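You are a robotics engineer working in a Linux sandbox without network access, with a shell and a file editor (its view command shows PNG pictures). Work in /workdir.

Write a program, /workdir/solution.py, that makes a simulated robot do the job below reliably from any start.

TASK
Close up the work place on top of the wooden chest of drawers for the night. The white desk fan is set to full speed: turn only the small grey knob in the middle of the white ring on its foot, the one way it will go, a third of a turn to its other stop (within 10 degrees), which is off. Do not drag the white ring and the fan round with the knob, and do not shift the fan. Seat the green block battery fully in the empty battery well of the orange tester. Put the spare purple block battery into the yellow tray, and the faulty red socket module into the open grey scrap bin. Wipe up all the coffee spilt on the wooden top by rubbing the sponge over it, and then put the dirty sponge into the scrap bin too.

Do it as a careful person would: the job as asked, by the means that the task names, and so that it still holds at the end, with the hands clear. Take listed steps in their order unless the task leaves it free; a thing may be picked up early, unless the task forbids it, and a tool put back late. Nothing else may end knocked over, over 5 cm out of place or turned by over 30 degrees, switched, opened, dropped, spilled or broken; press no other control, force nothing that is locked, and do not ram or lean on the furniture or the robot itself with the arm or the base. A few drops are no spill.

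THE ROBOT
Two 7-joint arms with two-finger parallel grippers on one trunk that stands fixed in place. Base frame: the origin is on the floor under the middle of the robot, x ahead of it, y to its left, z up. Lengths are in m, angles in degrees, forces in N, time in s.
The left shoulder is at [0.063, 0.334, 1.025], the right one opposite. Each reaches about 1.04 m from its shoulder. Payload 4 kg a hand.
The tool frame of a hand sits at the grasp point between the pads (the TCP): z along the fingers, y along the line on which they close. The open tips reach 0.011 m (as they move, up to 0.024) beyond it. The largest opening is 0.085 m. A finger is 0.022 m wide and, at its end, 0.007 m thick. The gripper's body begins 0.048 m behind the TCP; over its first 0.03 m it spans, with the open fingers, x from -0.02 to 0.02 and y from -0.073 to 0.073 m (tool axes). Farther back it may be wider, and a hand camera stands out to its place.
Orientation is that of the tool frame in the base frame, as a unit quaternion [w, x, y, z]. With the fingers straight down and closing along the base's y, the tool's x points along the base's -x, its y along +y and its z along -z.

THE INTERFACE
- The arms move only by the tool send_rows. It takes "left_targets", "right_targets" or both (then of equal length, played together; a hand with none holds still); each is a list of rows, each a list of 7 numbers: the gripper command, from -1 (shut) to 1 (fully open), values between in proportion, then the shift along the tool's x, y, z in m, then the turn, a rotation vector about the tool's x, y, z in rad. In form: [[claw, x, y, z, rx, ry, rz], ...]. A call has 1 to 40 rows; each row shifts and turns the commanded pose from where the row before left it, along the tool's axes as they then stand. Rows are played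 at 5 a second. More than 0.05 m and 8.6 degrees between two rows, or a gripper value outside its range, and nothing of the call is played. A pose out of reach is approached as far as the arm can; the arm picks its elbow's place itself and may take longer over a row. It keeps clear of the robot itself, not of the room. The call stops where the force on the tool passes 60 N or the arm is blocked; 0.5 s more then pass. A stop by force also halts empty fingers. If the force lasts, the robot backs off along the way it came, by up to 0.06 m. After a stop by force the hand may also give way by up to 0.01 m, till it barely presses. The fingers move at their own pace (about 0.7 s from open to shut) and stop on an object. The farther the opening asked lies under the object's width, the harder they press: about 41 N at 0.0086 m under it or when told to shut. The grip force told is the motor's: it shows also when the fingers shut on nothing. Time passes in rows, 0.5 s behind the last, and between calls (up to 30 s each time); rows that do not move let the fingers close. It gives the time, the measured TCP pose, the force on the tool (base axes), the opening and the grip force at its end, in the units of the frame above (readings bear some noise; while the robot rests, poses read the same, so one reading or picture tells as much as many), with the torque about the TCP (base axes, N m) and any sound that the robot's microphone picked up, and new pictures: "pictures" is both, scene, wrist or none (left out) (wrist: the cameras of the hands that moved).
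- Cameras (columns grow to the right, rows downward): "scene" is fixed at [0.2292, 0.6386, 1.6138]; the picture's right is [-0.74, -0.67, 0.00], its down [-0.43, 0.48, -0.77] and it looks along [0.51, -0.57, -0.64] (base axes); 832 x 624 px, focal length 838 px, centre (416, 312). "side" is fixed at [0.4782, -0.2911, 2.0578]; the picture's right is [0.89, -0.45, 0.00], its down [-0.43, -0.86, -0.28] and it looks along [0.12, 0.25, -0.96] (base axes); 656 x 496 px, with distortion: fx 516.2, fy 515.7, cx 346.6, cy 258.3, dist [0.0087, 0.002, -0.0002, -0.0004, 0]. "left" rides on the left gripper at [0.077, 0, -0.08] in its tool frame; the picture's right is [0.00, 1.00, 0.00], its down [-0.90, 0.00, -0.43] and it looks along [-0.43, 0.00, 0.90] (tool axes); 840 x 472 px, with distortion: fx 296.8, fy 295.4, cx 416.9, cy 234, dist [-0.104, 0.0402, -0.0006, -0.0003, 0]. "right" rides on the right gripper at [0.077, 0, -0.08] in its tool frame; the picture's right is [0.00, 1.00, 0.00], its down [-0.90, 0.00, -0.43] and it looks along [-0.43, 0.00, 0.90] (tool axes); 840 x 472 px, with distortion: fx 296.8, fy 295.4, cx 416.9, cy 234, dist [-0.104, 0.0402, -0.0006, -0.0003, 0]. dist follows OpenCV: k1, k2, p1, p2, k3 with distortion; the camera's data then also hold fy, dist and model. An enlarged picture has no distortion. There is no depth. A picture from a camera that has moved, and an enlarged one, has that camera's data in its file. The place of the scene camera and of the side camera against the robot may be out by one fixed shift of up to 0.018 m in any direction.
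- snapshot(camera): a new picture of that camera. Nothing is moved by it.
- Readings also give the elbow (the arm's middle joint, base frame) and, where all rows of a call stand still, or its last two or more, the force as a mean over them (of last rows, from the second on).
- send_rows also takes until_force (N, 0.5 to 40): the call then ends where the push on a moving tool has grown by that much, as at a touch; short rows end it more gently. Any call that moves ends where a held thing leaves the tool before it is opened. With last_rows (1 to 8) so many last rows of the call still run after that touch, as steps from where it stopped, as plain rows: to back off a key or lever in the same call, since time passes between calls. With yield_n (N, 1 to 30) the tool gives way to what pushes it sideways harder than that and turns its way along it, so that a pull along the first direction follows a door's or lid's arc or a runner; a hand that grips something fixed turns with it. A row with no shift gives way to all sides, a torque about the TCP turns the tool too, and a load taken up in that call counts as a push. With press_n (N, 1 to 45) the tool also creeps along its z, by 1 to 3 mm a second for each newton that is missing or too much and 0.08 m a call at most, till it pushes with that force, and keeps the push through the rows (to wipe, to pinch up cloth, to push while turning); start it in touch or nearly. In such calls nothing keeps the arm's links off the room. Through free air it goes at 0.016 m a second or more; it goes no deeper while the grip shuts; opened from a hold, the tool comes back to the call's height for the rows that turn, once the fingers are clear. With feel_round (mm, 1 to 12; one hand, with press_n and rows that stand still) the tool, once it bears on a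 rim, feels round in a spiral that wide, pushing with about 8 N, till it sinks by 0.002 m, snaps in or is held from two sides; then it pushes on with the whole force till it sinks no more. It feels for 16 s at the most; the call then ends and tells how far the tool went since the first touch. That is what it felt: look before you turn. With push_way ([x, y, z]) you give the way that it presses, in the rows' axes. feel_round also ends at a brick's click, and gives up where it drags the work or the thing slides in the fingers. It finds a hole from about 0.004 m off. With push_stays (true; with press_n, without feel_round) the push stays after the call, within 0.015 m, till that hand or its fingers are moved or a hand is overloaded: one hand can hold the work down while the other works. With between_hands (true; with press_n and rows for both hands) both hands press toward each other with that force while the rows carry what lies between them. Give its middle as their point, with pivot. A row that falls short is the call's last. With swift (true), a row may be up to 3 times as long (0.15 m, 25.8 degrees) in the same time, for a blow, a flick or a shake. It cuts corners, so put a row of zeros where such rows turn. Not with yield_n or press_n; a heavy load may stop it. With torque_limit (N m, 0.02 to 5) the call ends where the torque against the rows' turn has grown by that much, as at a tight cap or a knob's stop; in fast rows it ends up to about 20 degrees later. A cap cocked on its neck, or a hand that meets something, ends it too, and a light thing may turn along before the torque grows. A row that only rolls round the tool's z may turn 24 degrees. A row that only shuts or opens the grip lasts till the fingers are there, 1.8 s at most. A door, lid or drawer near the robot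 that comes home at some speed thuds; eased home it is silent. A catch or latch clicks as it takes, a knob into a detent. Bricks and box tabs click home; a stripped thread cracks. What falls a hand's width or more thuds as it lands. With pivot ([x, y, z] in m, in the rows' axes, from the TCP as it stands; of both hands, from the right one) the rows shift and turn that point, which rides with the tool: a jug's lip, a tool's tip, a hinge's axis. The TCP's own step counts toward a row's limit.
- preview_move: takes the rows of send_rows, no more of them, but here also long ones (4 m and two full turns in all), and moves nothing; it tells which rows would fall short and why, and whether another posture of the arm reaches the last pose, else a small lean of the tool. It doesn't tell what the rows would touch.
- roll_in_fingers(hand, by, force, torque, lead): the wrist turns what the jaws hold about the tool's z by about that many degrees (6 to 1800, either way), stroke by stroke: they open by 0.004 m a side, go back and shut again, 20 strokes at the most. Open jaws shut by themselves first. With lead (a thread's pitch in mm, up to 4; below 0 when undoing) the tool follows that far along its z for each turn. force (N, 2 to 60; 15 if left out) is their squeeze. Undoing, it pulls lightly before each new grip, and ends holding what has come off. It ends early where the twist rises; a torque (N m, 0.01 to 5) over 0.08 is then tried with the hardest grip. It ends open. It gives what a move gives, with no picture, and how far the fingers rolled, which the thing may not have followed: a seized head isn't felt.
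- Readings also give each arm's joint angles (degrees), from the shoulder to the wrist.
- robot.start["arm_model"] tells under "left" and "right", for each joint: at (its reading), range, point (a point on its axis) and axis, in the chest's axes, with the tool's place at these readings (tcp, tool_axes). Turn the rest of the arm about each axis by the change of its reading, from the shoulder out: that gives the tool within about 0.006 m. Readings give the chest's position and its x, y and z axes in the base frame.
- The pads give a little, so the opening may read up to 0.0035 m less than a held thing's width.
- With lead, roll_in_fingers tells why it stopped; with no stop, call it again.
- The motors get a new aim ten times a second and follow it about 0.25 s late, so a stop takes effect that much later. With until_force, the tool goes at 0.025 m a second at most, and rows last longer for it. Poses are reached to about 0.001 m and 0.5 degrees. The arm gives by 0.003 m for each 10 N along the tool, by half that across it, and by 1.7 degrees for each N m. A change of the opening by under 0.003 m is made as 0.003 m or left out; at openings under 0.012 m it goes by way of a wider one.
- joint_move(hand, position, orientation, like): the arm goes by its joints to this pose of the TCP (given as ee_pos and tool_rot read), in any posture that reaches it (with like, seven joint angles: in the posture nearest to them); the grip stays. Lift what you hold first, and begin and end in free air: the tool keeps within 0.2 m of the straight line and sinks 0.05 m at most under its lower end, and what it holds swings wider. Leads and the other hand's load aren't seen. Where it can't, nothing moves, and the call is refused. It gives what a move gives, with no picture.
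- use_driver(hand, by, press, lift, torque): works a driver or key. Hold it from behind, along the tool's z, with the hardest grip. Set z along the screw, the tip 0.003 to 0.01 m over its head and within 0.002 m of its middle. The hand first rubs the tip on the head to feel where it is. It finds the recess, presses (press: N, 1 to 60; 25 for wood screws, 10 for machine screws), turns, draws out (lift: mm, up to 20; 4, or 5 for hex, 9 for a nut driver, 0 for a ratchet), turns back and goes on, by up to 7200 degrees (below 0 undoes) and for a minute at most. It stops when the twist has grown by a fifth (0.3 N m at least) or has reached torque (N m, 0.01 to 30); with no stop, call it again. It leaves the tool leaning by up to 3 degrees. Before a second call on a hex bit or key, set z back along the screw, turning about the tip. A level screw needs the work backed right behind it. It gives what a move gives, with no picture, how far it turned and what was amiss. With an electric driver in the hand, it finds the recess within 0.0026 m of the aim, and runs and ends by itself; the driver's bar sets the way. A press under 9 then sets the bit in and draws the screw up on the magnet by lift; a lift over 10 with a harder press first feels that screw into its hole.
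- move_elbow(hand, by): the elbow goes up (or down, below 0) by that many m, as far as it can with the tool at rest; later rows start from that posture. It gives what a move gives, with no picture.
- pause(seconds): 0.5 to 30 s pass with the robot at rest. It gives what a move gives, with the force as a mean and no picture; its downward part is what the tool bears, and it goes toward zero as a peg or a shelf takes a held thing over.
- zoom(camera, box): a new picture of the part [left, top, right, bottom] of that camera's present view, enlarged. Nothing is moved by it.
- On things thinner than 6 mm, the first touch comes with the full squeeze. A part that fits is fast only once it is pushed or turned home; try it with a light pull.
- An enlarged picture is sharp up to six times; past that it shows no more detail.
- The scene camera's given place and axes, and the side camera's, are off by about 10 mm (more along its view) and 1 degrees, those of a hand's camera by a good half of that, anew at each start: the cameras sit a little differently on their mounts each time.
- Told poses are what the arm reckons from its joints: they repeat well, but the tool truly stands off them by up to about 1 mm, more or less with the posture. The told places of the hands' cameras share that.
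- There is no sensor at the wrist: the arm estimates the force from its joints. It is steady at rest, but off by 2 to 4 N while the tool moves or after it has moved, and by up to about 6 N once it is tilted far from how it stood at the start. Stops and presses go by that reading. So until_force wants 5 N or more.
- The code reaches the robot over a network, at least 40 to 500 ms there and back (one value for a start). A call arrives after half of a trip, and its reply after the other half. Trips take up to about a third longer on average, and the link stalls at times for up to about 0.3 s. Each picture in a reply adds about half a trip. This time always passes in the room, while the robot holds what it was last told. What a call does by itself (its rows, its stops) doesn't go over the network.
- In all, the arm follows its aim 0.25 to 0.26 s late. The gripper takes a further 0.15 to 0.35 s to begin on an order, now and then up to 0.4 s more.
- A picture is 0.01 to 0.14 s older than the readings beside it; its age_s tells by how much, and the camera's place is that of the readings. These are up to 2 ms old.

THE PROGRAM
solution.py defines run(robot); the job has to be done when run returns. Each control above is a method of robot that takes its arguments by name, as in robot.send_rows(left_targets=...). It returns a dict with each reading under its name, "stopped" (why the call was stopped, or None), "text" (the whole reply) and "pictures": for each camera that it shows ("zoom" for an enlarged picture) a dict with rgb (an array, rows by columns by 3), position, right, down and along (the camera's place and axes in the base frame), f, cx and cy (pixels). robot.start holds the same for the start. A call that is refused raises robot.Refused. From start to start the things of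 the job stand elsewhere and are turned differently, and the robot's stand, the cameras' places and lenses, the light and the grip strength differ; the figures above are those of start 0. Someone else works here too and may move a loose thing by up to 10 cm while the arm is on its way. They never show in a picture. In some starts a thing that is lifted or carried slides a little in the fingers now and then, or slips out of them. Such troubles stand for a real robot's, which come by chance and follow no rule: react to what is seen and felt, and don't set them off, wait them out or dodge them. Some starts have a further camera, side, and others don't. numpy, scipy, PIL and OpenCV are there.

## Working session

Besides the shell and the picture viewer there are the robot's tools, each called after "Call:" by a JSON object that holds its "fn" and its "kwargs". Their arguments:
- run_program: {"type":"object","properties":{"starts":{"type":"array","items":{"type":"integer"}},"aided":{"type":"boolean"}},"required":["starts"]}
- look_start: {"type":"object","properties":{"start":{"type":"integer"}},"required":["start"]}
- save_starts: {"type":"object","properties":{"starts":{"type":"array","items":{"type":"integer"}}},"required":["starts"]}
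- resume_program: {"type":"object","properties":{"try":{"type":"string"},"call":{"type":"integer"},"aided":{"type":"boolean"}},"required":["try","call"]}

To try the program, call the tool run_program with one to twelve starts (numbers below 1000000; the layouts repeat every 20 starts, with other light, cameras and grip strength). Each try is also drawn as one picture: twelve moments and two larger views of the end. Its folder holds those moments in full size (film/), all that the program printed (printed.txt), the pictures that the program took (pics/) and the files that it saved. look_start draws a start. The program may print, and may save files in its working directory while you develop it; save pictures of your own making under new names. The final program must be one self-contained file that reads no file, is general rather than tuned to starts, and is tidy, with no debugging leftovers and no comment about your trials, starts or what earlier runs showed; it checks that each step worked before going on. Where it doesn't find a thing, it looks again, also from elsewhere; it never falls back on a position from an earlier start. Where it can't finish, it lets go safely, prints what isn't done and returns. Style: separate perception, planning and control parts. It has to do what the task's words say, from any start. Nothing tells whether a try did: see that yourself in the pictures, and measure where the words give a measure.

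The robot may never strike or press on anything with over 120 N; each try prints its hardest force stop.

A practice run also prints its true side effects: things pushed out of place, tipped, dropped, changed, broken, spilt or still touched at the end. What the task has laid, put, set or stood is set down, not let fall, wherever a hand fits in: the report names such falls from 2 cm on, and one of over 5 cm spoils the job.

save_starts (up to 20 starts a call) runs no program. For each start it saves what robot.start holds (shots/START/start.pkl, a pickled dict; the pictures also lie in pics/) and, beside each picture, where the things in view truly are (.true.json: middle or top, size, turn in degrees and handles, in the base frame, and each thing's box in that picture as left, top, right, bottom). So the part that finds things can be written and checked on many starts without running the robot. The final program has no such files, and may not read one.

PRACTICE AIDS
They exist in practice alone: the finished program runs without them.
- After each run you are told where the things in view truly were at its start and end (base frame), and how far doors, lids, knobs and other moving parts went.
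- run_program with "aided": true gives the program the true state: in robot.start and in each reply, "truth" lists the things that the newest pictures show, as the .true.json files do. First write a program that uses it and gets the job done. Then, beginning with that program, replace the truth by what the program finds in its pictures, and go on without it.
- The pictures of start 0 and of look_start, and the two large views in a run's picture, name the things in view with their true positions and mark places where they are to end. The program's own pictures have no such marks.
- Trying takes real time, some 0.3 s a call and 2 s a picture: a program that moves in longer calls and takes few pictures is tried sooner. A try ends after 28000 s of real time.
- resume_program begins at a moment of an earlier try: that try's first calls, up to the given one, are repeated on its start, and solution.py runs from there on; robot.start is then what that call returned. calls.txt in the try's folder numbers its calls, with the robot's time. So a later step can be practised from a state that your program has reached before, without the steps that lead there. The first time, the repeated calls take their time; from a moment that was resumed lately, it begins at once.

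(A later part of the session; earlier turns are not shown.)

```bash
cd /workdir; cat src/c_planning.py
```

```text
# ======================================================================================
# Planning
# ======================================================================================

SIDES = ('right', 'left')
LOOSE = (SPONGE, MODULE, PURPLE, GREEN)
TRAY_FLOOR = BIN_FLOOR = 0.003
BIN_INSIDE = np.array([0.067, 0.097])
FINGER_ROOM, RELEASE_ROOM = 0.02, 0.011
HOVER = 0.07


@dataclass
class Solid:
    """A box or an upright cylinder that the hand keeps a margin from."""
    pose: np.ndarray
    size: tuple
    margin: float
    cylinder: bool = False
    rounding: float = 0.0

    def distance(self, points):
        local = np.abs((points - self.pose[:3, 3].astype(np.float32)) @ self.pose[:3, :3].astype(np.float32))
        half = np.array(self.size, np.float32) / 2 - self.rounding
        if self.cylinder:
            beyond = [np.hypot(local[..., 0], local[..., 1]) - half[0], local[..., 2] - half[2]]
        else:
            beyond = [local[..., k] - half[k] for k in range(3)]
        outside = np.sqrt(sum(np.maximum(part, 0) ** 2 for part in beyond))
        return outside + np.minimum(np.max(beyond, axis=0), 0) - self.rounding - self.margin


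def walls(pose, size, thickness, margin):
    long, wide, high = size
    return [Solid(pose @ frame(sign * (size[k] - thickness[k]) / 2 * axis), wall, margin)
            for k, (axis, wall) in enumerate([(X, (thickness[0], wide, high)), (Y, (long, thickness[1], high))])
            for sign in (-1, 1)]


@dataclass
class Scene:
    """What is known of the work place."""
    table: Table
    fan: np.ndarray = None
    poses: dict = field(default_factory=dict)
    clutter: list = field(default_factory=list)
    tray_contents: list = field(default_factory=list)
    coffee: np.ndarray = field(default_factory=lambda: np.zeros((0, 3)))

    def solids(self, without=()):
        table, middle = self.table, (self.table.low + self.table.high) / 2
        depth, width = table.high - table.low
        solids = [Solid(upright(table.high[0] + 0.1, middle[1], 1.0), (0.2, 3.0, 2.0), 0.0)]
        solids += [Solid(upright(middle[0], middle[1] + side * (width / 2 + 0.1), 1.0), (depth, 0.2, 2.0), 0.0)
                   for side in (-1, 1)]
        if 'table' not in without:
            solids.append(Solid(upright(*middle, table.height - 0.3), (depth + 0.02, width, 0.6), 0.001))
        solids += [Solid(pose, size, 0.003) for pose, size in self.clutter]
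        if self.fan is not None and 'fan' not in without:
            solids += self.fan_solids()
        for kind, pose in self.poses.items():
            if kind in without:
                continue
            if kind is BIN:
                solids += walls(pose, kind.size, (0.005, 0.016), 0.004)
            elif kind is TRAY:
                solids += walls(pose, kind.size, (0.003, 0.003), 0.002)
                solids.append(Solid(pose @ frame((0, 0, -0.007)), (0.12, 0.09, 0.002), 0.0))
                solids += [Solid(place, size, 0.001) for place, size in self.tray_contents]
            elif kind is TESTER:
                solids.append(Solid(pose, kind.size, 0.002, rounding=0.003))
                solids.append(Solid(pose @ frame((0, -0.018, 0.02)), (0.11, 0.03, 0.014), 0.003))
                solids.append(Solid(pose @ frame((0.012, 0.022, 0.02)), (0.018, 0.018, 0.012), 0.002))
            else:
                solids.append(Solid(pose, kind.size, 0.002))
        return solids

    def fan_solids(self):
        def part(offset, diameter, height, margin, level=False, rounding=0.0):
            pose = self.fan @ frame(offset, spin(Y, 90.0 * level))
            return Solid(pose, (diameter, diameter, height), margin, True, rounding)
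        return [part((KNOB_TO_FOOT, 0, 0.011), 2 * FOOT_RADIUS, 0.022, 0.002, rounding=0.008),
                part((0, 0, 0.03), 0.076, 0.06, 0.003),
                part((0.09, 0, 0.12), 0.06, 0.24, 0.005),
                part((0.033, 0, 0.265), 0.274, 0.1, 0.01, True, 0.04),
                part((0.13, 0, 0.265), 0.13, 0.14, 0.01, True, 0.02)]


def hand_spheres(opening):
    """The hand and wrist as spheres in the tool frame: x, y, z and radius."""
    half, tip = 500 * opening, 1000 * fingertip(opening)
    link = np.linspace((half + 26, tip - 49), (61, -62 - 0.66 * half), 4)
    finger = [((-7.5, 0, 7.5), [half + 3.5], tip - np.arange(3.5, 38, 6.5), 3.6),
              ((-4, 4), [half + 7], tip - np.arange(14, 40, 8), 7),
              ((-11, 0, 11), [half + 10], (tip - 46, tip - 58), 8),
              ((-6, 6), [half + 18], [tip - 44], 8)] + [((-7, 7), [y], [z], 8) for y, z in link]
    groups = finger + [(xs, -np.array(ys), zs, radius) for xs, ys, zs, radius in finger] + [
        ([0], (-36, -12, 12, 36), (-68, -88), 21), ((-20, 20), (-19, 19), [-108], 12), ((-26, 26), [0], [-108], 12),
        ([0], [0], (-125, -150, -180, -210), 40), ([0], [0], (-245, -280, -315), 50),
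        ([-49], (-12, 0, 12), (-91, -103, -116), 8),
        ((72, 91), (-15, 0, 15), (-91, -109), 9), ([52], [0], [-116], 16),
        ((45, 63), (-30, 0, 30), [-153], 17)]
    return np.array([(*centre, radius) for *axes, radius in groups for centre in itertools.product(*axes)]) / 1000


def box_spheres(pose, size):
    radius = min(size) / 4
    axes = [np.linspace(radius - side / 2, side / 2 - radius, int(np.ceil(side / radius / 1.8))) for side in size]
    centres = carry(pose, list(itertools.product(*axes)))
    return np.column_stack([centres, np.full(len(centres), radius)])


def clearance(poses, spheres, solids, most=0.03):
    """For each pose, the least room between some spheres and the solids' margins."""
    least = np.full(len(poses), most)
    radii = spheres[:, 3].astype(np.float32)
    for first in range(0, len(poses), 400):
        centres = carry(poses[first:first + 400], spheres[:, :3]).astype(np.float32)
        middle = (centres.max(axis=0) + centres.min(axis=0)) / 2
        spread = length(centres.max(axis=0) - middle) + radii
        for solid in solids:
            near = solid.distance(middle) - spread < most
            if near.any():
                room = (solid.distance(centres[:, near]) - radii[near]).min(axis=1)
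                least[first:first + 400] = np.minimum(least[first:first + 400], room)
    return least


def joint_angles(side, poses):
    """The joint angles that give tool poses with the elbow at its highest."""
    elbow = elbow_offset(side, poses)
    upper, fore = elbow / UPPER_ARM, wrist_offset(side, poses) - elbow
    fore = fore / length(fore)[..., None]
    azimuth = heading(wrist_offset(side, poses))
    across = direction(azimuth + 90)
    wrist = np.stack([np.cross(across, fore), across, fore], -2) @ poses[..., :3, :3]
    sign = 1 if side == 'right' else -1
    return np.stack([sign * azimuth,
                     np.degrees(np.arctan2((upper * direction(azimuth)).sum(-1), upper[..., 2])),
                     np.zeros_like(azimuth),
                     np.degrees(np.arccos(np.clip((upper * fore).sum(-1), -1, 1))),
                     -sign * heading(wrist[..., 2]),
                     np.degrees(np.arccos(np.clip(wrist[..., 2, 2], -1, 1))),
                     sign * heading(wrist[..., 2, :])], -1)


def strain(side, poses):
    """The cost of holding tool poses: infinite where the arm cannot or should not."""
    joints, span = joint_angles(side, poses), length(wrist_offset(side, poses))
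    shoulder, roll, bend, twist = joints[..., 1], np.abs(joints[..., 4]), joints[..., 5], np.abs(joints[..., 6])
    wound = np.abs(winding(side, poses) - 180)
    possible = ((span < REACH) & (span > 0.3) & (shoulder > 9) & (bend < 108) & (roll < 105)
                & (twist < 158) & (wound < 160))
    cost = (0.1 * np.maximum(span - 0.7, 0) + 1e-4 * np.maximum(np.maximum(twist, wound) - 135, 0)
            + 1e-4 * np.maximum(roll - 60, 0) + 2e-4 * np.maximum(25 - bend, 0))
    return np.where(possible, cost, np.inf)


def tightness(room):
    return np.where(room < 0, np.inf, 0.8 * np.maximum(0.006 - room, 0))


# ---- Ways through the air ----

def within_reach(side, poses):
    """Draws poses toward the shoulder, at their height, as far as the arm's reach asks."""
    wrist = wrist_offset(side, poses)
    excess = length(wrist[..., :2]) - np.sqrt(np.maximum(REACH ** 2 - wrist[..., 2] ** 2, 0))
    return shifted(poses, -np.maximum(excess, 0)[..., None] * direction(heading(wrist)))


def chain(side, waypoints, step, turn):
    return np.vstack([within_reach(side, interpolate(side, a, b, step, turn))
                      for a, b in zip(waypoints, waypoints[1:])])


def route(side, start, end, spheres, solids):
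    """Waypoints from start to end that keep clear of the solids, as low and short as may be."""
    def raised(pose, height, front=np.inf):
        offset = max(height - pose[2, 3], 0) * Z + min(front - pose[0, 3], 0) * X
        return within_reach(side, shifted(pose, offset))

    def price(waypoints):
        path = chain(side, waypoints, 0.012, 4.0)
        room = clearance(path, spheres, solids)
        if room.min() < needed:
            return np.inf
        awkward = np.mean(~np.isfinite(strain(side, path)))
        return length(np.diff(path[:, :3, 3], axis=0)).sum() + np.maximum(0.022 - room, 0).sum() * 4 + 0.3 * awkward

    needed = min(0.004, clearance(np.array([start, end]), spheres, solids).min() - 0.0005)
    low = min(start[2, 3], end[2, 3])
    options = [[start, end]] + [[start, raised(start, low + rise, front), raised(end, low + rise, front), end]
                                for rise in (0.03, 0.06, 0.1, 0.15) for front in (np.inf, 0.62)]
    random = np.random.default_rng(0)
    for _ in range(8):
        prices = [price(waypoints) for waypoints in options]
        if min(prices) < np.inf:
            return options[int(np.argmin(prices))]
        options = [[start] + [within_reach(side, shifted(pose, random.uniform((-0.18, -0.15, 0), (0.03, 0.15, 0.2))))
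                              for pose in (start, end)] + [end] for _ in range(15)]
    raise Trouble('no clear way for the hand')


def vantage(side, target, scene, now, spheres, distance=0.24, away_from=()):
    """A tool pose, near the present one, from which the hand's camera sees a point freely."""
    azimuth = heading(target - SHOULDER[side])
    options = np.array(list(itertools.product(range(30, 331, 20), (0, 15, 30, 45), (-25, 0, 25), (1.0, 1.3))))
    yaw, lean, aside, far = options.T
    poses = tool_pose(target, azimuth + yaw, lean, azimuth + aside)
    eye = np.array([0.077, 0.0, -0.08])
    sight = np.array([[-0.1, 0.0, 1.0], [0.1, 0.0, 1.0], [-0.2, 0.0, 1.0]])
    poses = np.vstack([poses @ frame(-eye - distance * far[:, None] * line) for line in sight])
    eyes = carry(poses, [eye])[:, 0]
    slant = length((eyes - target)[:, :2]) / (eyes - target)[:, 2]
    cost = (strain(side, poses) + 0.01 * slant ** 2 + 0.01 * np.tile(far, len(sight))
            + 2e-5 * np.abs(winding(side, poses) - winding(side, now)))
    for other in away_from:
        cost += 0.5 * np.maximum(0.1 - length(eyes - other), 0)
    solids = scene.solids()
    sights = np.linspace(eyes, target + 0.02 * Z, 40, axis=1)
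    for solid in solids:
        cost += 0.05 * (solid.distance(sights).min(axis=1) < 0.002)
    for k in np.argsort(cost)[:150]:
        if np.isfinite(cost[k]) and clearance(poses[k:k + 1], spheres, solids)[0] > 0.02:
            return poses[k], cost[k]
    return None, np.inf


# ---- Taking things and letting them go ----

@dataclass
class Grasp:
    """A way to hold a thing: its pose in the tool frame, and its width between the pads."""
    held: np.ndarray
    width: float
    cost: float


@dataclass
class Release:
    """Where the hand lets go, and where it comes from and goes back to."""
    pose: np.ndarray
    entry: np.ndarray
    cost: float
    fall: float = 0.0


@dataclass
class Transfer:
    side: str
    grasp: Grasp
    release: Release
    cost: float
    goal: object


def grip_opening(kind, width):
    """The opening at which a thing of some width is held."""
    return 0.72 * width if kind is SPONGE else width


def grasps_of(kind, pose, gaps=(0.004,), pitches=(0, 15, 30, 45, 60), shares=(0, 0.5, 1)):
    """Grasps on a resting thing; the fingertips stay a gap above its underside."""
    size, up = np.array(kind.size), np.abs(pose[2, :3]).argmax()
    pad = np.array(list(itertools.product(np.arange(-0.01, 0.011, 0.002), [0], -np.arange(0.001, 0.036, 0.002))))
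    grasps = []
    for closing, along in itertools.permutations(set(range(3)) - {up}):
        width, slack = size[closing], size[along] / 2 - 0.009
        if width > 0.065:
            continue
        tip = fingertip(grip_opening(kind, width))
        for sign, gap, pitch, share in itertools.product(
                (-1, 1), gaps, {s * p for p in pitches for s in (-1, 1)},
                {s * p for p in shares for s in (-1, 1)} if slack > 0.008 else [0]):
            across = sign * pose[:3, closing]
            rotation = np.column_stack([np.cross(across, -Z), across, -Z]) @ spin(Y, pitch)
            rise = gap + 0.011 * abs(rotation[2, 0]) - 0.006 * rotation[2, 2] - size[up] / 2
            point = pose[:3, 3] + share * slack * pose[:3, along] + rise * Z
            held = inverse(frame(point - (tip - 0.006) * rotation[:, 2], rotation)) @ pose
            touching = (np.abs(carry(inverse(held), pad + tip * Z)) < size / 2).all(axis=1).sum() * 4e-6
            deepest = carry(held, box_corners(-size / 2, size / 2))[:, 2].min()
            if touching > 0.9e-4 and deepest > -0.04:
                cost = 0.005 * (pitch / 60) ** 2 + 0.003 * abs(share) + 0.008 * (width > size[along])
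                grasps.append(Grasp(held, width, cost + 20 * max(2.4e-4 - touching, 0)))
    return sorted(grasps, key=lambda grasp: grasp.cost)


def working_spheres(kind, width, room):
    """The hand opened some room wider than a thing, and its tips once they have closed on it."""
    closed = hand_spheres(grip_opening(kind, width))
    return np.vstack([hand_spheres(min(width + room, FULL_OPENING)), closed[closed[:, 2] > closed[:, 2].max() - 0.008]])


def approach_room(kind):
    return 0.013 if kind is SPONGE else FINGER_ROOM


def take_costs(side, kind, poses, grasps, solids):
    """The cost of each grasp (columns) on a thing at each of some poses (rows)."""
    tools = poses[:, None] @ inverse(np.array([grasp.held for grasp in grasps]))
    flat = tools.reshape(-1, 4, 4)
    cost = np.maximum(strain(side, flat), strain(side, backed(flat, 0.03))).reshape(tools.shape[:2])
    cost[~np.isfinite(strain(side, within_reach(side, backed(flat, HOVER)))).reshape(cost.shape)] = np.inf
    widths = np.array([grasp.width for grasp in grasps])
    for width in set(widths):
        spheres = working_spheres(kind, width, approach_room(kind))
        for back in (0.0, 0.015, 0.035, HOVER):
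            alive = np.isfinite(cost) & (widths == width)
            cost[alive] += tightness(clearance(backed(tools[alive], back), spheres, solids, 0.006)) / (1 + 99 * back)
    return cost + [grasp.cost for grasp in grasps]


def flat_releases(side, kind, grasps, places, place_costs, solids, rise, room=RELEASE_ROOM, tries=40):
    """For each grasp, the best of some places to lay the thing down in, coming from above."""
    releases = []
    for grasp in grasps:
        tools = places @ inverse(grasp.held)
        cost = place_costs + np.maximum(strain(side, tools), strain(side, shifted(tools, rise * Z)))
        best = np.argsort(cost)[:tries]
        best = best[np.isfinite(cost[best])]
        spheres = working_spheres(kind, grasp.width, room)
        for share in (0.0, 0.4, 1.0):
            cost[best] += tightness(clearance(shifted(tools[best], share * rise * Z), spheres, solids, 0.006)) / 2
            best = best[np.isfinite(cost[best])]
        k = best[cost[best].argmin()] if len(best) else None
        releases.append(None if k is None else Release(tools[k], shifted(tools[k], rise * Z), cost[k]))
    return releases


def lying(kind, grasps_from, xs, ys, level, yaws):
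    """Poses of a thing that rests on the same face as in another pose."""
    x, y, yaw = (values.ravel() for values in np.meshgrid(xs, ys, yaws))
    rise = np.abs(grasps_from[2, :3]) @ kind.size / 2
    return frame(np.column_stack([x, y, np.full(len(x), level + rise)]), spin(Z, yaw) @ grasps_from[:3, :3])


class Goal:
    """Where a thing is to go: the grasps that suit it, and how it is let go there."""
    container = None

    def __init__(self, kind):
        self.kind = kind

    def grasps(self, pose):
        return grasps_of(self.kind, pose)

    def releases(self, side, grasps, pose, scene):
        raise NotImplementedError


class IntoWell(Goal):
    container = TESTER

    def grasps(self, pose):
        grasps = grasps_of(self.kind, pose, (0.0095,), (0, 7, 14), (0,)) if abs(pose[2, 2]) > 0.9 else []
        return [replace(grasp, cost=grasp.cost + 0.01 * (grasp.held[0, 0] > 0))
                for grasp in grasps if grasp.width == self.kind.size[1]]

    def releases(self, side, grasps, pose, scene):
        over = scene.poses[TESTER] @ WELL @ frame(0.009 * Z, spin(X, 0.0 if pose[2, 2] > 0 else 180.0))
        return flat_releases(side, self.kind, grasps, over[None], 0.0, scene.solids([self.kind]), 0.025, 0.006)


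class IntoTray(Goal):
    container = TRAY

    def releases(self, side, grasps, pose, scene):
        solids, tray = scene.solids([self.kind]), scene.poses[TRAY]
        places = tray @ lying(self.kind, pose, np.arange(-0.042, 0.043, 0.006), np.arange(-0.024, 0.025, 0.006),
                              TRAY_FLOOR - TRAY.size[2] / 2, np.arange(0.0, 360.0, 15.0))
        beside = walls(tray, (*TRAY.size[:2], 0.1), (0.003, 0.003), 0.003)
        beside += [Solid(place, (*size[:2], 0.1), 0.003) for place, size in scene.tray_contents]
        room = clearance(places, box_spheres(frame(), self.kind.size), beside, 0.01)
        return flat_releases(side, self.kind, grasps, places[room > 0], 0.5 * (0.01 - room[room > 0]), solids, 0.03)


class OntoTable(Goal):
    """A free spot of the top, where a thing is laid down to be taken anew."""

    def __init__(self, kind, places, costs):
        super().__init__(kind)
        self.places, self.costs = places, costs

    def releases(self, side, grasps, pose, scene):
        return flat_releases(side, self.kind, grasps, self.places, self.costs, scene.solids([self.kind]), 0.04)


class IntoBin(Goal):
    container = BIN

    def releases(self, side, grasps, pose, scene):
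        """Slides the hand in along many lines, then along more lines around the best of them."""
        random, solids = np.random.default_rng(0), scene.solids([self.kind, 'fan'])
        azimuth = heading(scene.poses[BIN][:3, 3] - SHOULDER[side])
        releases = [None] * len(grasps)
        for width in {grasp.width for grasp in grasps}:
            group = [k for k, grasp in enumerate(grasps) if grasp.width == width]
            spheres = working_spheres(self.kind, width, RELEASE_ROOM)
            lines = random.uniform((-0.06, -0.085, 0, 0, azimuth - 60), (0.06, 0.085, 360, 55, azimuth + 60), (5000, 5))
            for scatter in (1.0, 0.5, 0.25):
                lines, deepest, efforts = self.slide_in(side, lines, spheres, solids, scene.poses[BIN])
                if not len(lines):
                    break
                seeds = []
                for k in group:
                    tools, costs, falls = self.let_go(deepest, grasps[k], scene.poses[BIN])
                    costs += efforts
                    n = costs.argmin()
                    if costs[n] < (releases[k].cost if releases[k] else np.inf):
                        rise = scene.poses[BIN][2, 3] + BIN.size[2] / 2 + 0.02 - self.corners(tools[n], grasps[k])[:, 2].min()
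                        releases[k] = Release(tools[n], backed(tools[n], rise / -tools[n, 2, 2]), costs[n], falls[n])
                    seeds += [(costs[m] + grasps[k].cost, m) for m in np.argsort(costs)[:3]]
                chosen = list(dict.fromkeys(m for _, m in sorted(seeds)))[:24]
                noise = random.normal(0, scatter, (40, len(chosen), 5)) * (0.01, 0.015, 12, 6, 12)
                lines = (lines[chosen] + noise).reshape(-1, 5)
        return releases

    @staticmethod
    def slide_in(side, lines, spheres, solids, container):
        """How deep the hand gets along each line: x and y in the bin, yaw, lean and its heading."""
        tools = tool_pose(carry(container, np.pad(lines[:, :2], ((0, 0), (0, 1)))), *lines[:, 2:].T)
        usable = np.isfinite(strain(side, backed(tools, 0.04)))
        lines, tools = lines[usable], backed(tools[usable], 0.1 / -tools[usable, 2, 2])
        moving, steps = np.arange(len(tools)), np.zeros(len(tools))
        for _ in range(14):
            room = np.minimum(clearance(tools[moving], spheres, solids, 0.04),
                              2 * (REACH - 0.001 - length(wrist_offset(side, tools[moving]))))
            moving, room = moving[room > 0.0012], room[room > 0.0012]
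            tools[moving] = backed(tools[moving], -room)
            steps[moving] += 1
        effort = np.where(steps > 0, strain(side, tools), np.inf)
        return lines[np.isfinite(effort)], tools[np.isfinite(effort)], effort[np.isfinite(effort)]

    def corners(self, tools, grasp):
        half = np.array(self.kind.size) / 2
        return carry(tools @ grasp.held, box_corners(-half, half))

    def let_go(self, deepest, grasp, container):
        """For each line: the pose to let go in, its cost, and how far the thing falls from it."""
        floor, rim = container[2, 3] - BIN.size[2] / 2 + BIN_FLOOR, container[2, 3] + BIN.size[2] / 2
        fingers = deepest[:, :3, 2]
        gap = self.corners(deepest, grasp)[..., 2].min(axis=1) - floor - 0.002
        tools = backed(deepest, np.minimum(gap, 0) / fingers[:, 2])
        corners = self.corners(tools, grasp)
        at_rim = corners + (rim - corners[..., 2:]) / fingers[:, None, 2:] * fingers[:, None]
        room = (BIN_INSIDE - np.abs(carry(inverse(container), np.hstack([corners, at_rim]))[..., :2])).min(axis=(1, 2))
        fall = np.maximum(corners[..., 2].mean(axis=1) - floor - min(self.kind.size) / 2, 0)
        return tools, tightness(room - 0.002) + 0.7 * fall + 0.5 * np.maximum(gap, 0), fall


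class ForWiping(Goal):
    """The sponge is taken by its middle, so that it can be pressed flat on the top."""

    def grasps(self, pose):
        return grasps_of(self.kind, pose, (0.009,), (0, 12, 24), (0,)) if abs(pose[2, 2]) > 0.9 else []

    def releases(self, side, grasps, pose, scene):
        releases, wet = [], scene.coffee[::4]
        for grasp in grasps:
            strokes, left = plan_strokes(side, grasp, pose, wet, scene, 0.014)
            cost = 0.1 * left / len(wet) + 0.002 * len(strokes)
            releases.append(Release(strokes[0][0], shifted(strokes[0][0], 0.03 * Z), cost) if strokes else None)
        return releases


def plan_strokes(side, grasp, pose, wet, scene, step=0.007):
    """Straight strokes (pairs of tool poses) that rub over wet points; also how many stay wet."""
    table, solids = scene.table, scene.solids([SPONGE, 'table'])
    spheres = np.vstack([hand_spheres(grip_opening(SPONGE, grasp.width)), box_spheres(grasp.held, SPONGE.size)])
    rubbing = np.array(SPONGE.size[:2]) / 2 - (0.009, 0.011)
    lanes = []
    for yaw in range(0, 360, 30):
        axes = spin(Z, yaw)
        local = wet @ axes
        us, vs = (np.arange(local[:, k].min() - 0.03, local[:, k].max() + 0.031, step) for k in (0, 1))
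        cells = np.stack(np.meshgrid(us, vs, [table.height + SPONGE.size[2] / 2], indexing='ij'), -1)[:, :, 0]
        flat = axes @ spin(Z, -heading(pose[:, 0])) @ pose[:3, :3]
        tools = frame(cells @ axes.T, flat) @ inverse(grasp.held)
        free = np.isfinite(strain(side, shifted(tools, 0.03 * Z).reshape(-1, 4, 4))).reshape(cells.shape[:2])
        free &= (cells @ axes.T)[..., 0] > table.low[0] + 0.025
        free[free] = clearance(shifted(tools[free], -0.003 * Z), spheres, solids, 0.008) > 0.005
        for way in (0, 1):
            for row in range(free.shape[1 - way]):
                line = np.take(free, row, axis=1 - way)
                edges = np.flatnonzero(np.diff(np.pad(line, 1).astype(int))).reshape(-1, 2)
                for first, last in edges[np.diff(edges)[:, 0] * step > 0.025]:
                    run = np.take(cells, row, axis=1 - way)[first:last]
                    offset = np.abs(local[:, :2] - np.clip(local, run[0], run[-1])[:, :2])
                    lanes.append(((offset < rubbing).all(axis=1), local[:, way], run[:, way],
                                  np.take(tools, row, axis=1 - way)[first:last], rubbing[way], offset[:, 1 - way]))
    strokes, left = [], np.ones(len(wet), bool)
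    while lanes and left.any() and len(strokes) < 6:
        def worth(lane):
            turning = abs(winding(side, lane[3][0]) - winding(side, strokes[-1][0])) if strokes else 0.0
            gained = (1 - 4 * lane[5])[lane[0] & left].sum()
            return gained * (1 - turning / 400) * (1 - 30 * strain(side, lane[3][0]))
        covered, position, run, tools, half, _ = max(
            sorted(lanes, key=lambda lane: -(lane[0] & left).sum())[:150], key=worth)
        if not (covered & left).any():
            break
        ends = position[covered & left].min() - 0.4 * half, position[covered & left].max() + 0.4 * half
        first, last = (np.abs(run - end).argmin() for end in ends)
        strokes.append((tools[first], tools[last]))
        left &= ~covered
    return strokes, left.sum()


def best_transfer(goal, pose, grasps, scene, releases=None):
    """The cheapest hand, grasp and release that bring a thing from a pose to a goal."""
    best, solids = None, scene.solids([goal.kind])
    for side in SIDES if grasps else ():
        takes = take_costs(side, goal.kind, pose[None], grasps, solids)[0]
        usable = np.argsort(takes)[:np.isfinite(takes).sum()]
        if releases:
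            options = [releases[side][k] for k in usable]
        else:
            options = goal.releases(side, [grasps[k] for k in usable[:30]], pose, scene)
        for k, release in zip(usable, options):
            if release and (best is None or takes[k] + release.cost < best.cost):
                best = Transfer(side, grasps[k], release, takes[k] + release.cost, goal)
    return best


def free_places(kind, scene):
    """Poses in which a thing lies flat on the top with room around it, and dry."""
    table, solids = scene.table, scene.solids([kind, 'table'])
    xs, ys = table.low[0] + np.arange(0.06, 0.27, 0.035), np.arange(table.low[1] + 0.2, table.high[1] - 0.2, 0.035)
    spots = lying(kind, frame(), xs, ys, table.height, [0.0])
    room = clearance(spots, np.array([[0, 0, 0, kind.size[0] / 2]]), solids, 0.05)
    if len(scene.coffee):
        apart = length(spots[:, None, :2, 3] - scene.coffee[::3, :2]).min(axis=1)
        room = np.minimum(room, 4 * (apart - kind.size[0] / 2 - 0.005))
    order = np.argsort(-np.minimum(room, 0.04) + 0.03 * length(spots[:, :3, 3] - scene.poses[kind][:3, 3]))
    chosen = []
    for k in order[room[order] > 0.008]:
        if all(length(spots[k, :3, 3] - other[:3, 3]) > 0.06 for other in chosen):
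            chosen.append(spots[k])
    return np.array([spot @ upright(0, 0, 0, yaw) for spot in chosen[:8] for yaw in range(0, 360, 20)]).reshape(-1, 4, 4)


def plan_transfer(goal, scene, may_regrasp=True):
    """Brings a thing to its goal, or first to a free spot where it can be taken better."""
    kind, pose = goal.kind, scene.poses[goal.kind]
    lies_flat = abs(pose[2, 2]) > 0.9
    flat = pose if lies_flat else upright(*pose[:3, 3])
    grasps = goal.grasps(flat)
    releases = {side: goal.releases(side, grasps, flat, scene) for side in SIDES}
    direct = best_transfer(goal, pose, grasps, scene, releases) if lies_flat else \
        best_transfer(goal, pose, goal.grasps(pose), scene)
    ranked = sorted(((grasp.cost + release.cost, side, k) for side in SIDES
                     for k, (grasp, release) in enumerate(zip(grasps, releases[side])) if release))[:12]
    extra = 0.018
    if not ranked or direct and (not may_regrasp or direct.cost < ranked[0][0] + extra):
        return direct
    places = free_places(kind, scene) @ frame(rotation=spin(X, 180.0 * (flat[2, 2] < 0)))
    if not len(places):
        return direct
    onward = np.min([take_costs(side, kind, places, [grasps[k]], scene.solids([kind]))[:, 0] + releases[side][k].cost
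                     for _, side, k in ranked], axis=0)
    staged = best_transfer(OntoTable(kind, places, onward + extra), pose, grasps_of(kind, pose, (0.004, 0.008)), scene)
    return min(filter(None, (direct, staged)), key=lambda transfer: transfer.cost, default=None)
```

```bash
cd /workdir; cat dev/survey0.py; echo ------; cat dev/t8.py; echo ------; cat dev/data.py; echo -----; cat dev/t4.py; echo ----; cat dev/show.py; echo; cat dev/lay.py; ls runs | tail -30
```

```text
import pickle,time
LOG=open('log.txt','w')
def say(*a): print(*a,file=LOG,flush=True)
class A0:
    def __init__(s,robot,side):
        s.robot,s.side=robot,side; s.rd=dict(robot.start); s.aim=s.meas(); s.claw=1.
    def meas(s):
        q=s.rd[s.side+'_tool_rot']; return frame(s.rd[s.side+'_ee_pos'],Rotation.from_quat(q[1:]+q[:1]).as_matrix())
    def play(s,poses,**k):
        rows=[]
        for p in poses:
            d=inverse(s.aim)@p; rows.append([s.claw,*map(float,d[:3,3]),*map(float,Rotation.from_matrix(d[:3,:3]).as_rotvec())]); s.aim=p
        for i in range(0,len(rows),40):
            rep=s.robot.send_rows(**{s.side+'_targets':rows[i:i+40]},**k); s.rd.update(rep)
            if rep['stopped']: s.aim=s.meas(); break
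        m=s.meas(); h=s.side
        say(h[0],rep['clock'],m[:3,3],np.round(rep[h+'_joint angles']).astype(int),np.round((m-poses[-1])[:3,3]*1000,1),round(angle_between(m,poses[-1]),2),'el',round(length(elbow_offset(h,m)+SHOULDER[h]-rep[h+'_elbow']),3),rep[h+'_wrist_force'],rep[h+'_wrist_torque'],rep[h+'_gripper_width'],rep['stopped'] or '','click' if 'click' in rep['text'] else '')
        return rep
    def go(s,p,step=0.04,turn=7.5,**k): return s.play(interpolate(s.side,s.aim,p,step,turn),**k)
    def grip(s,w):
        s.claw=float(np.clip(w/0.04265-1,-1,1)); return s.play([s.aim])
def run(robot):
    t0=time.time()
    L,R=A0(robot,'left'),A0(robot,'right'); log=[]
    def look(a,tag):
        rep=robot.snapshot(camera=a.side); log.append(dict(tag=tag,side=a.side,pos=a.rd[a.side+'_ee_pos'],rot=a.rd[a.side+'_tool_rot'],w=a.rd[a.side+'_gripper_width'],pic=rep['pictures'][a.side],truth=rep.get('truth')))
    def zoom(a,tag,box):
        rep=robot.zoom(camera=a.side,box=box); log.append(dict(tag=tag,side=a.side,pos=a.rd[a.side+'_ee_pos'],rot=a.rd[a.side+'_tool_rot'],w=a.rd[a.side+'_gripper_width'],pic=rep['pictures']['zoom'],truth=rep.get('truth')))
    R.go(tool_pose((0.42,-0.42,1.18),180,20))
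    for p,y,l,t in (((0.62,0.12,1.06),80,10,0),((0.52,0.30,1.14),180,42,0),((0.76,0.16,1.14),180,42,0),((0.66,0.22,1.06),265,22,0)):
        L.go(tool_pose(p,y,l,t)); look(L,'s')
    L.go(tool_pose((0.42,0.42,1.18),180,20))
    for p,y,l,t in (((0.50,-0.36,1.10),180,40,0),((0.54,-0.08,1.14),180,42,0),((0.62,-0.02,1.04),100,10,0),((0.66,-0.10,1.04),265,20,0)):
        R.go(tool_pose(p,y,l,t)); look(R,'s')
    K=np.array([t for e in log for t in e['truth'] if 'dial' in t['name']][0]['centre']); K[2]=0.893
    def kp(az,back=0): return backed(tool_pose(K,az+180,68,az),0.012+back)
    az=float(heading(K-SHOULDER['right'])); gate=tool_pose(K-0.16*direction(az)+0.12*Z,az+180,25,az)
    R.go(tool_pose((0.54,-0.25,1.04),200,20,0)); R.go(gate); R.rd.update(robot.move_elbow(hand='right',by=0.3)); R.play([R.aim])
    R.go(kp(az,0.08)); look(R,'knob'); zoom(R,'knobz',[300,150,540,330])
    R.grip(0.055)
    for k in (0,1):
        R.go(kp(-45,0.05)); R.go(kp(-45),0.01)
        if k==0: look(R,'kgrip'); zoom(R,'kgripz',[330,250,510,400])
        R.grip(0.030)
        R.play([kp(a) for a in np.linspace(-45,15-3*k,21)[1:]])
        R.grip(0.055); R.go(backed(R.aim,0.05),0.02)
    R.go(kp(az,0.08)); R.rd.update(robot.move_elbow(hand='right',by=0.3)); R.grip(0.0853); look(R,'knob2'); zoom(R,'knob2z',[300,170,540,350])
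    R.go(gate)
    R.go(tool_pose((0.52,-0.10,1.14),180,38,0))
    say(time.time()-t0)
    pickle.dump(dict(log=log,start=robot.start),open('log.pkl','wb'))
------
from data import *
import json
def scene_of(s):
    T={}
    for f in sorted(glob.glob(f'/workdir/shots/{s}/pics/*.true.json')):
        for t in json.load(open(f))['things']: T[(t['name'],tuple(t.get('centre',t.get('top'))))]=t
    g=lambda n:[t for t in T.values() if t['name'].endswith(n)]
    K=np.array(g('dial')[0]['centre']); o=np.array([K[0]-.697,K[1]+.413,0]); sc=S.Scene(S.Table(.84,np.array([.54,-.6])+o[:2],np.array([.995,.6])+o[:2]),S.upright(K[0],K[1],.84,-15))
    P=lambda t:S.upright(*t['centre'],t['yaw'])
    st=pickle.load(open(f'/workdir/shots/{s}/start.pkl','rb'))
    b=g('block battery'); c=np.array(g('sponge')[0]['corners']); e=max(c[1]-c[0],c[2]-c[1],key=S.length)
    sc.poses={S.TESTER:S.upright(*(o+[.65,-.09,.8575]),180),S.TRAY:P(g('tray')[0]),S.BIN:S.shifted(P(g('bin')[0]),.0005*S.Z),S.MODULE:S.shifted(P(g('module')[0]),.0005*S.Z),S.GREEN:S.shifted(P(b[0]),.0005*S.Z),S.PURPLE:S.shifted(P(b[1]),.0005*S.Z),S.SPONGE:S.upright(*g('sponge')[0]['centre'],S.heading(e))}
    sc.clutter=[(S.upright(*(o+[.67,.47,.851])),(.234,.174,.022))]; sc.tray_contents=[(S.upright(*(o+[.834,-.069,.845]),20),(.028,.01,.006))]
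    gr=S.level_grid(.84,.002).reshape(-1,3); sc.coffee=gr[S.length(gr-(o+[.68,.13,.84]))<.048]
    return sc
def desc(t):
    if t is None: return 'NONE'
    h=t.grasp.held; lean=np.degrees(np.arccos(-t.release.pose[2,2])); up=np.abs(h[2,:3])
    return f"{t.side[0]} w{t.grasp.width*1000:.0f} p{np.degrees(np.arccos(min(1,up[2]))):.0f} L{lean:.0f} c{t.cost*1000:.0f} f{t.release.fall*1000:.0f}"
if __name__=='__main__':
  for s in map(int,sys.argv[1:]):
    sc=scene_of(s); o=[]
    for goal in (S.IntoWell(S.GREEN),S.IntoTray(S.PURPLE),S.IntoBin(S.MODULE),S.ForWiping(S.SPONGE),S.IntoBin(S.SPONGE)):
        t0=time.time(); t=S.plan_transfer(goal,sc); x=''
        if t and t.goal is not goal:
            sc.poses[goal.kind]=t.release.pose@t.grasp.held; x='*'+t.side[0]+' '; t=S.plan_transfer(goal,sc,False)
        o.append(x+desc(t)+f' {time.time()-t0:.0f}s')
        if not isinstance(goal,S.ForWiping): del sc.poses[goal.kind]
    print(s,' | '.join(o),flush=True)
------
import pickle,glob,sys,os,time,numpy as np,importlib,cv2
np.set_printoptions(suppress=True,linewidth=200)
sys.path.insert(0,'/workdir/dev')
from show import sheet
def build():
    src=''.join(open(f).read() for f in sorted(glob.glob('/workdir/src/*.py')))
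    open('/workdir/dev/built.py','w').write(src); return src
build()
import built as S
RUNS=sorted(glob.glob('/workdir/runs/009_*')+glob.glob('/workdir/runs/010_*'))
def load(run,cal=True):
    d=pickle.load(open(run+'/log.pkl','rb')); M={h:S.Mount(d['start'],h) for h in('left','right')}
    if cal and os.path.exists(run+'/cal.pkl'):
        c=pickle.load(open(run+'/cal.pkl','rb'))
        for h in M: M[h].pose=c[h]
        d['z']=c['z']
    V=[];g=None
    for e in d['log']:
        v=S.View(e['pic'],e['pos'],e['w'],M[e['side']],gains=g if e['tag'].endswith('z') else None); g=v.gains; v.tag=e['tag']; v.truth=e['truth']; V.append(v)
    T={}
    for e in [d['start']]+d['log']:
        for t in e['truth'] or []: T.setdefault((t['name'],tuple(np.round(t.get('centre',t.get('top')),2))),t)
    d.update(M=M,V=V,T=list(T.values())); return d
def tr(d,name): return [t for t in d['T'] if t['name'].endswith(name)]
-----
from data import *
def err(pose,ts,per=180):
    if pose is None: return 'none'
    t=min(ts,key=lambda t:np.linalg.norm(t['centre']-pose[:3,3]))
    y=t.get('yaw'); 
    if y is None: c=np.array(t['corners']); e=c[1]-c[0]; e2=c[2]-c[1]; y=S.heading(e if S.length(e)>S.length(e2) else e2)
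    e=(pose[:3,3]-t['centre'])*1000
    return f"{e[0]:4.1f} {e[1]:4.1f} {S.wrap(S.heading(pose[:,0])-y,per):4.1f}"
if __name__=='__main__':
  for r in RUNS:
    d=load(r); V=[v for v in d['V'] if v.tag=='s']; t=time.time(); T=S.find_table(V,d['z']); o=[]; P={}
    for k,n in((S.SPONGE,'sponge'),(S.TESTER,'tester'),(S.TRAY,'tray'),(S.BIN,'bin'),(S.MODULE,'module'),(S.PURPLE,'battery'),(S.GREEN,'battery')):
        p=S.locate(k,V,T,[S.carry(P['sponge'],S.SPONGE.outline)] if k is S.GREEN else []); P[n]=p
        o.append(f"{err(p,[t for t in tr(d,n) if 'centre' in t],360 if n in('tester','bin','battery') else 180)} ({S.LAST[0]*1000:.1f})")
    print(r[-3:],np.round(T.low,2),np.round(T.high,2),round(time.time()-t),'|'.join(o))
    fan=S.find_fan(V,T); K=np.array(tr(d,'dial')[0]['centre']); o=[]
    if fan is not None:
        o=[np.round((fan[:2,3]-K[:2])*1000,1),round(S.heading(fan[:,0])),round(S.LAST[0]*1000,1)]
        for tag in('knob','knobz','kgripz','knob2z'):
            vs=[v for v in d['V'] if v.tag==tag]
            k=S.fit_knob(vs,S.shifted(fan,S.KNOB_HEIGHT*S.Z))
            o+=['|',None] if k is None else ['|',np.round((k[:2,3]-K[:2])*1000,1),round(S.knob_angle(k,fan)),round(S.LAST[0]*1000,1)]
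    print('    fan',*o)
----
import pickle,sys,numpy as np,cv2
from PIL import Image
def sheet(ims,out,cols,w):
    ims=[cv2.resize(i,(w,int(i.shape[0]*w/i.shape[1])),interpolation=cv2.INTER_AREA if w<i.shape[1] else cv2.INTER_CUBIC) for i in ims]
    h=max(i.shape[0] for i in ims); rows=-(-len(ims)//cols)
    m=np.zeros((rows*h,cols*w,3),np.uint8)
    for k,i in enumerate(ims): m[k//cols*h:k//cols*h+i.shape[0],k%cols*w:k%cols*w+w]=i
    Image.fromarray(m).save(out)
if __name__=='__main__':
    log=pickle.load(open(f'runs/{sys.argv[1]}/log.pkl','rb'))['log']
    sheet([e['pic']['rgb'] for e in log],'view/m.png',3,640)

import json,glob,pickle
for s in range(20):
    T={}
    for f in sorted(glob.glob(f'shots/{s}/pics/*.true.json')):
        for t in json.load(open(f))['things']:
            k=(t['name'],tuple(t.get('centre',t.get('top'))))
            T[k]=t
    st=pickle.load(open(f'shots/{s}/start.pkl','rb'))
    o=[]
    for (n,c),t in sorted(T.items()):
        if n in('tester switch','battery well'): continue
        o.append(f"{n.split()[-1][:4]}({c[0]:.2f},{c[1]:.2f},{t.get('yaw','')})".replace('.0)',')').replace(',)',')'))
    print(s,' '.join(o),list(st['pictures']))
002_start0
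003_start0
004_start0
004_start3
004_start6
005_start0
005_start6
006_start0
007_start0
008_start0
009_start101
009_start102
010_start103
010_start104
010_start105
010_start106
010_start108
010_start109
010_start110
010_start114
010_start115
010_start116
010_start118
010_start119
```

View /workdir/start0/pics/000_scene.png

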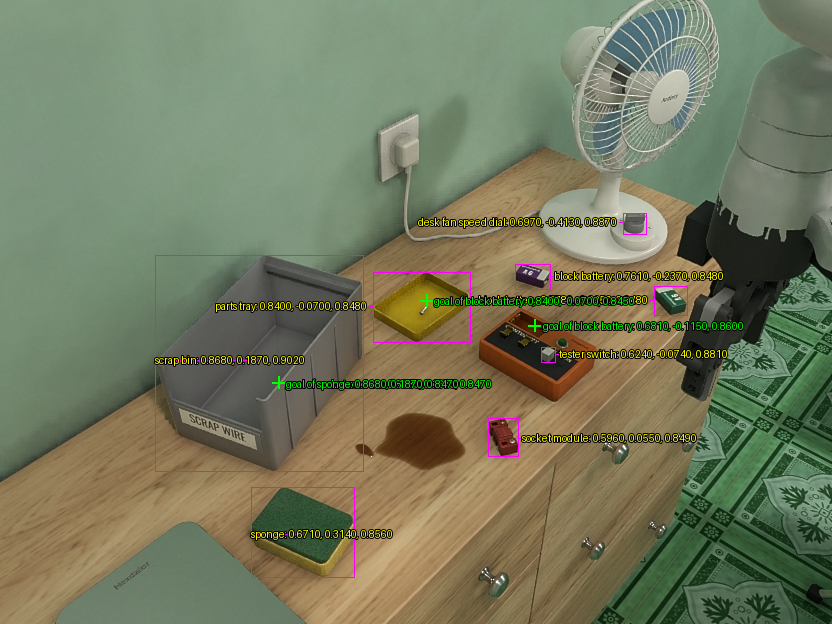

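```bash
cd /workdir; python3 dev/lay.py; (python3 dev/t8.py 0 1 2 3 4 5 6 7 8 9 2>/dev/null > /tmp/a.txt &  python3 dev/t8.py 10 11 12 13 14 15 16 17 18 19 2>/dev/null > /tmp/b.txt; wait); cat /tmp/a.txt /tmp/b.txt
```

```text
0 batt(0.58,-0.33,152) batt(0.76,-0.24,14) dial(0.70,-0.41) tray(0.84,-0.07,-90) bin(0.87,0.19,-162) modu(0.60,0.06,-31) spon(0.67,0.31) ['scene', 'right', 'left', 'side']
1 batt(0.62,-0.22,-5) batt(0.68,-0.06,89) dial(0.70,-0.46) tray(0.84,-0.12,-90) bin(0.86,0.10,105) modu(0.60,-0.03,168) spon(0.60,0.19) ['scene', 'right', 'left', 'side']
2 batt(0.62,-0.37,-159) batt(0.78,-0.24,-23) dial(0.75,-0.41) tray(0.89,-0.07,-90) bin(0.92,0.14,4) modu(0.61,0.06,-114) spon(0.63,0.27) ['scene', 'right', 'left', 'side']
3 batt(0.58,-0.35,107) batt(0.73,-0.22,-91) test(0.65,-0.09,180) dial(0.70,-0.41) tray(0.84,-0.07,-90) bin(0.92,0.13,179) modu(0.80,-0.21,-90) spon(0.69,0.25) ['scene', 'right', 'left', 'side']
4 batt(0.58,-0.23,175) batt(0.66,-0.20,170) test(0.65,-0.09,180) dial(0.70,-0.41) tray(0.84,-0.07,-90) bin(0.86,0.14,-98) modu(0.68,0.03,-158) spon(0.58,0.28) ['scene', 'right', 'left', 'side']
5 batt(0.59,-0.26,76) batt(0.59,-0.16,-137) test(0.65,-0.04,180) dial(0.70,-0.36) tray(0.84,-0.02,-90) bin(0.85,0.25,-25) modu(0.62,0.08,-177) spon(0.66,0.30) ['scene', 'right', 'left', 'side']
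6 batt(0.61,-0.24,-55) batt(0.61,-0.35,5) dial(0.75,-0.41) tray(0.89,-0.07,-90) bin(0.96,0.16,177) modu(0.76,-0.20,77) spon(0.66,0.29) ['scene', 'right', 'left', 'side']
7 batt(0.73,-0.01,6) batt(0.80,-0.23,-121) dial(0.70,-0.41) tray(0.84,-0.07,-90) bin(0.90,0.17,-170) modu(0.66,-0.00,32) spon(0.63,0.31) ['scene', 'right', 'left', 'side']
8 batt(0.66,-0.23,-17) batt(0.78,-0.22,128) dial(0.70,-0.41) tray(0.84,-0.07,-90) bin(0.87,0.16,-81) modu(0.74,-0.14,81) spon(0.62,0.32) ['scene', 'right', 'left', 'side']
9 batt(0.64,-0.13,117) batt(0.76,-0.18,24) test(0.65,-0.04,180) dial(0.70,-0.36) tray(0.84,-0.02,-90) bin(0.83,0.27,-176) modu(0.57,0.09,-80) spon(0.60,0.28) ['scene', 'right', 'left', 'side']
10 batt(0.62,-0.38,-53) batt(0.63,0.01,98) dial(0.75,-0.41) tray(0.89,-0.07,-90) bin(0.93,0.21,180) modu(0.81,0.15,-151) spon(0.64,0.26) ['scene', 'right', 'left', 'side']
11 batt(0.59,-0.37,77) batt(0.63,0.00,103) dial(0.70,-0.41) butt(0.58,0.41) tray(0.84,-0.07,-90) bin(0.88,0.13,174) modu(0.58,-0.00,-125) spon(0.65,0.24) ['scene', 'right', 'left', 'side']
12 batt(0.56,-0.37,-15) batt(0.68,-0.26,154) dial(0.70,-0.46) tray(0.84,-0.12,-90) bin(0.92,0.14,0) modu(0.76,-0.06,53) spon(0.67,0.20) ['scene', 'right', 'left', 'side']
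13 batt(0.67,-0.17,-19) batt(0.74,-0.19,-18) test(0.65,-0.04,180) fan(0.77,-0.38,-105) dial(0.70,-0.36) vane(0.72,-0.37) tray(0.84,-0.02,-90) bin(0.87,0.23,-6) modu(0.66,0.08,106) spon(0.69,0.36) ['scene', 'right', 'left', 'side']
14 batt(0.62,-0.29,-155) batt(0.73,-0.23,-4) dial(0.75,-0.41) tray(0.89,-0.07,-90) bin(0.95,0.28,-11) modu(0.70,0.03,118) spon(0.67,0.32) ['scene', 'right', 'left', 'side']
15 batt(0.56,-0.38,-86) batt(0.74,-0.22,168) dial(0.70,-0.41) tray(0.84,-0.07,-90) bin(0.85,0.17,-13) modu(0.60,0.18,106) spon(0.69,0.29) ['scene', 'right', 'left', 'side']
16 batt(0.58,-0.29,-99) batt(0.70,-0.21,9) test(0.65,-0.09,180) dial(0.70,-0.41) vane(0.72,-0.42) tray(0.84,-0.07,-90) bin(0.89,0.22,3) modu(0.84,0.04,44) spon(0.67,0.29) ['scene', 'right', 'left', 'side']
17 batt(0.56,-0.36,66) batt(0.59,-0.29,-103) test(0.65,-0.09,180) dial(0.70,-0.41) tray(0.84,-0.07,-90) bin(0.88,0.14,-173) modu(0.57,0.07,-32) spon(0.62,0.28) ['scene', 'right', 'left', 'side']
18 batt(0.60,-0.28,-121) batt(0.68,-0.26,49) dial(0.70,-0.46) tray(0.84,-0.12,-90) bin(0.81,0.13,1) modu(0.75,-0.14,89) spon(0.62,0.26) ['scene', 'right', 'left', 'side']
19 batt(0.57,-0.32,-153) batt(0.63,-0.25,88) dial(0.70,-0.46) tray(0.84,-0.12,-90) bin(0.91,0.22,-5) modu(0.95,-0.03,142) spon(0.63,0.24) ['scene', 'right', 'left', 'side']
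0 r w26 p7 L7 c5 f0 0s | *r r w26 p30 L30 c8 f0 1s | l w22 p15 L36 c15 f11 1s | l w60 p0 L0 c6 f0 2s | l w60 p30 L27 c27 f24 1s
1 *r r w26 p7 L7 c5 f0 0s | r w26 p30 L30 c9 f0 0s | l w22 p30 L38 c11 f6 1s | l w60 p12 L12 c12 f0 3s | l w60 p0 L39 c29 f29 1s
2 r w26 p7 L7 c5 f0 0s | r w26 p30 L30 c10 f0 0s | l w22 p30 L38 c46 f37 1s | l w60 p12 L12 c6 f0 2s | l w60 p60 L37 c53 f45 0s
3 r w26 p7 L7 c5 f0 0s | l w48 p45 L45 c23 f0 0s | l w45 p60 L38 c72 f47 1s | l w60 p0 L0 c6 f0 2s | l w60 p45 L41 c73 f69 1s
4 r w26 p7 L7 c5 f0 0s | r w26 p30 L30 c8 f0 1s | l w22 p30 L36 c7 f6 1s | l w60 p24 L24 c17 f0 3s | l w60 p30 L30 c17 f15 1s
5 r w26 p7 L7 c5 f0 0s | r w26 p30 L30 c8 f0 1s | l w22 p15 L21 c8 f5 1s | l w60 p12 L12 c21 f0 3s | l w60 p45 L19 c24 f22 1s
6 *r r w26 p7 L7 c5 f0 0s | r w26 p30 L30 c10 f0 0s | *r l w22 p60 L44 c67 f51 1s | l w60 p12 L12 c6 f0 2s | *l l w60 p45 L44 c91 f80 1s
7 *r r w26 p7 L7 c5 f0 0s | l w48 p45 L45 c19 f0 1s | l w22 p0 L35 c46 f37 1s | l w60 p0 L0 c6 f0 2s | l w60 p0 L28 c55 f48 1s
8 *r r w26 p7 L7 c5 f0 0s | r w26 p30 L30 c8 f0 1s | l w45 p30 L32 c25 f16 2s | l w60 p24 L24 c10 f0 3s | l w60 p30 L26 c17 f17 1s
9 r w26 p7 L7 c5 f0 0s | l w48 p45 L45 c18 f0 1s | l w22 p15 L20 c6 f4 1s | l w60 p24 L24 c8 f0 2s | l w60 p15 L12 c20 f12 1s
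10 r w26 p7 L7 c6 f0 0s | r w26 p30 L30 c10 f0 0s | l w22 p45 L40 c49 f38 1s | l w60 p12 L12 c6 f0 2s | *l l w60 p60 L38 c56 f47 1s
11 r w26 p7 L7 c9 f0 0s | r w26 p30 L30 c8 f0 1s | l w22 p45 L28 c38 f31 1s | l w60 p0 L0 c6 f0 2s | l w60 p60 L32 c43 f35 1s
12 *r r w26 p7 L7 c5 f0 1s | r w26 p30 L30 c8 f0 1s | l w45 p30 L37 c64 f45 1s | l w60 p0 L0 c6 f0 2s | l w60 p45 L38 c70 f63 0s
13 r w26 p7 L7 c12 f0 0s | r w26 p30 L30 c9 f0 1s | l w22 p30 L25 c22 f19 1s | l w60 p0 L0 c6 f0 2s | l w60 p30 L20 c43 f29 1s
14 r w26 p7 L7 c5 f0 0s | r w26 p30 L30 c11 f0 0s | l w22 p45 L39 c62 f50 1s | l w60 p12 L12 c6 f0 2s | *l l w60 p60 L39 c69 f64 1s
15 r w26 p7 L7 c5 f0 0s | r w26 p30 L30 c8 f0 1s | l w22 p15 L27 c17 f7 1s | l w60 p24 L24 c7 f0 3s | l w60 p30 L18 c34 f26 1s
16 r w26 p7 L7 c5 f0 0s | r w26 p30 L30 c10 f0 1s | *r l w22 p45 L28 c26 f17 2s | l w60 p0 L0 c6 f0 2s | *l l w60 p60 L24 c36 f28 2s
17 r w26 p7 L7 c5 f0 0s | r w26 p30 L30 c8 f0 1s | l w22 p30 L29 c33 f23 1s | l w60 p0 L0 c6 f0 2s | l w60 p45 L27 c44 f43 1s
18 r w26 p7 L7 c5 f0 0s | r w26 p30 L30 c8 f0 1s | l w45 p30 L23 c18 f6 2s | l w60 p12 L12 c9 f0 3s | l w60 p30 L20 c22 f23 1s
19 r w26 p7 L7 c5 f0 0s | r w26 p30 L30 c9 f0 1s | NONE 1s | l w60 p0 L0 c6 f0 2s | *l l w60 p60 L36 c39 f33 1s
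```

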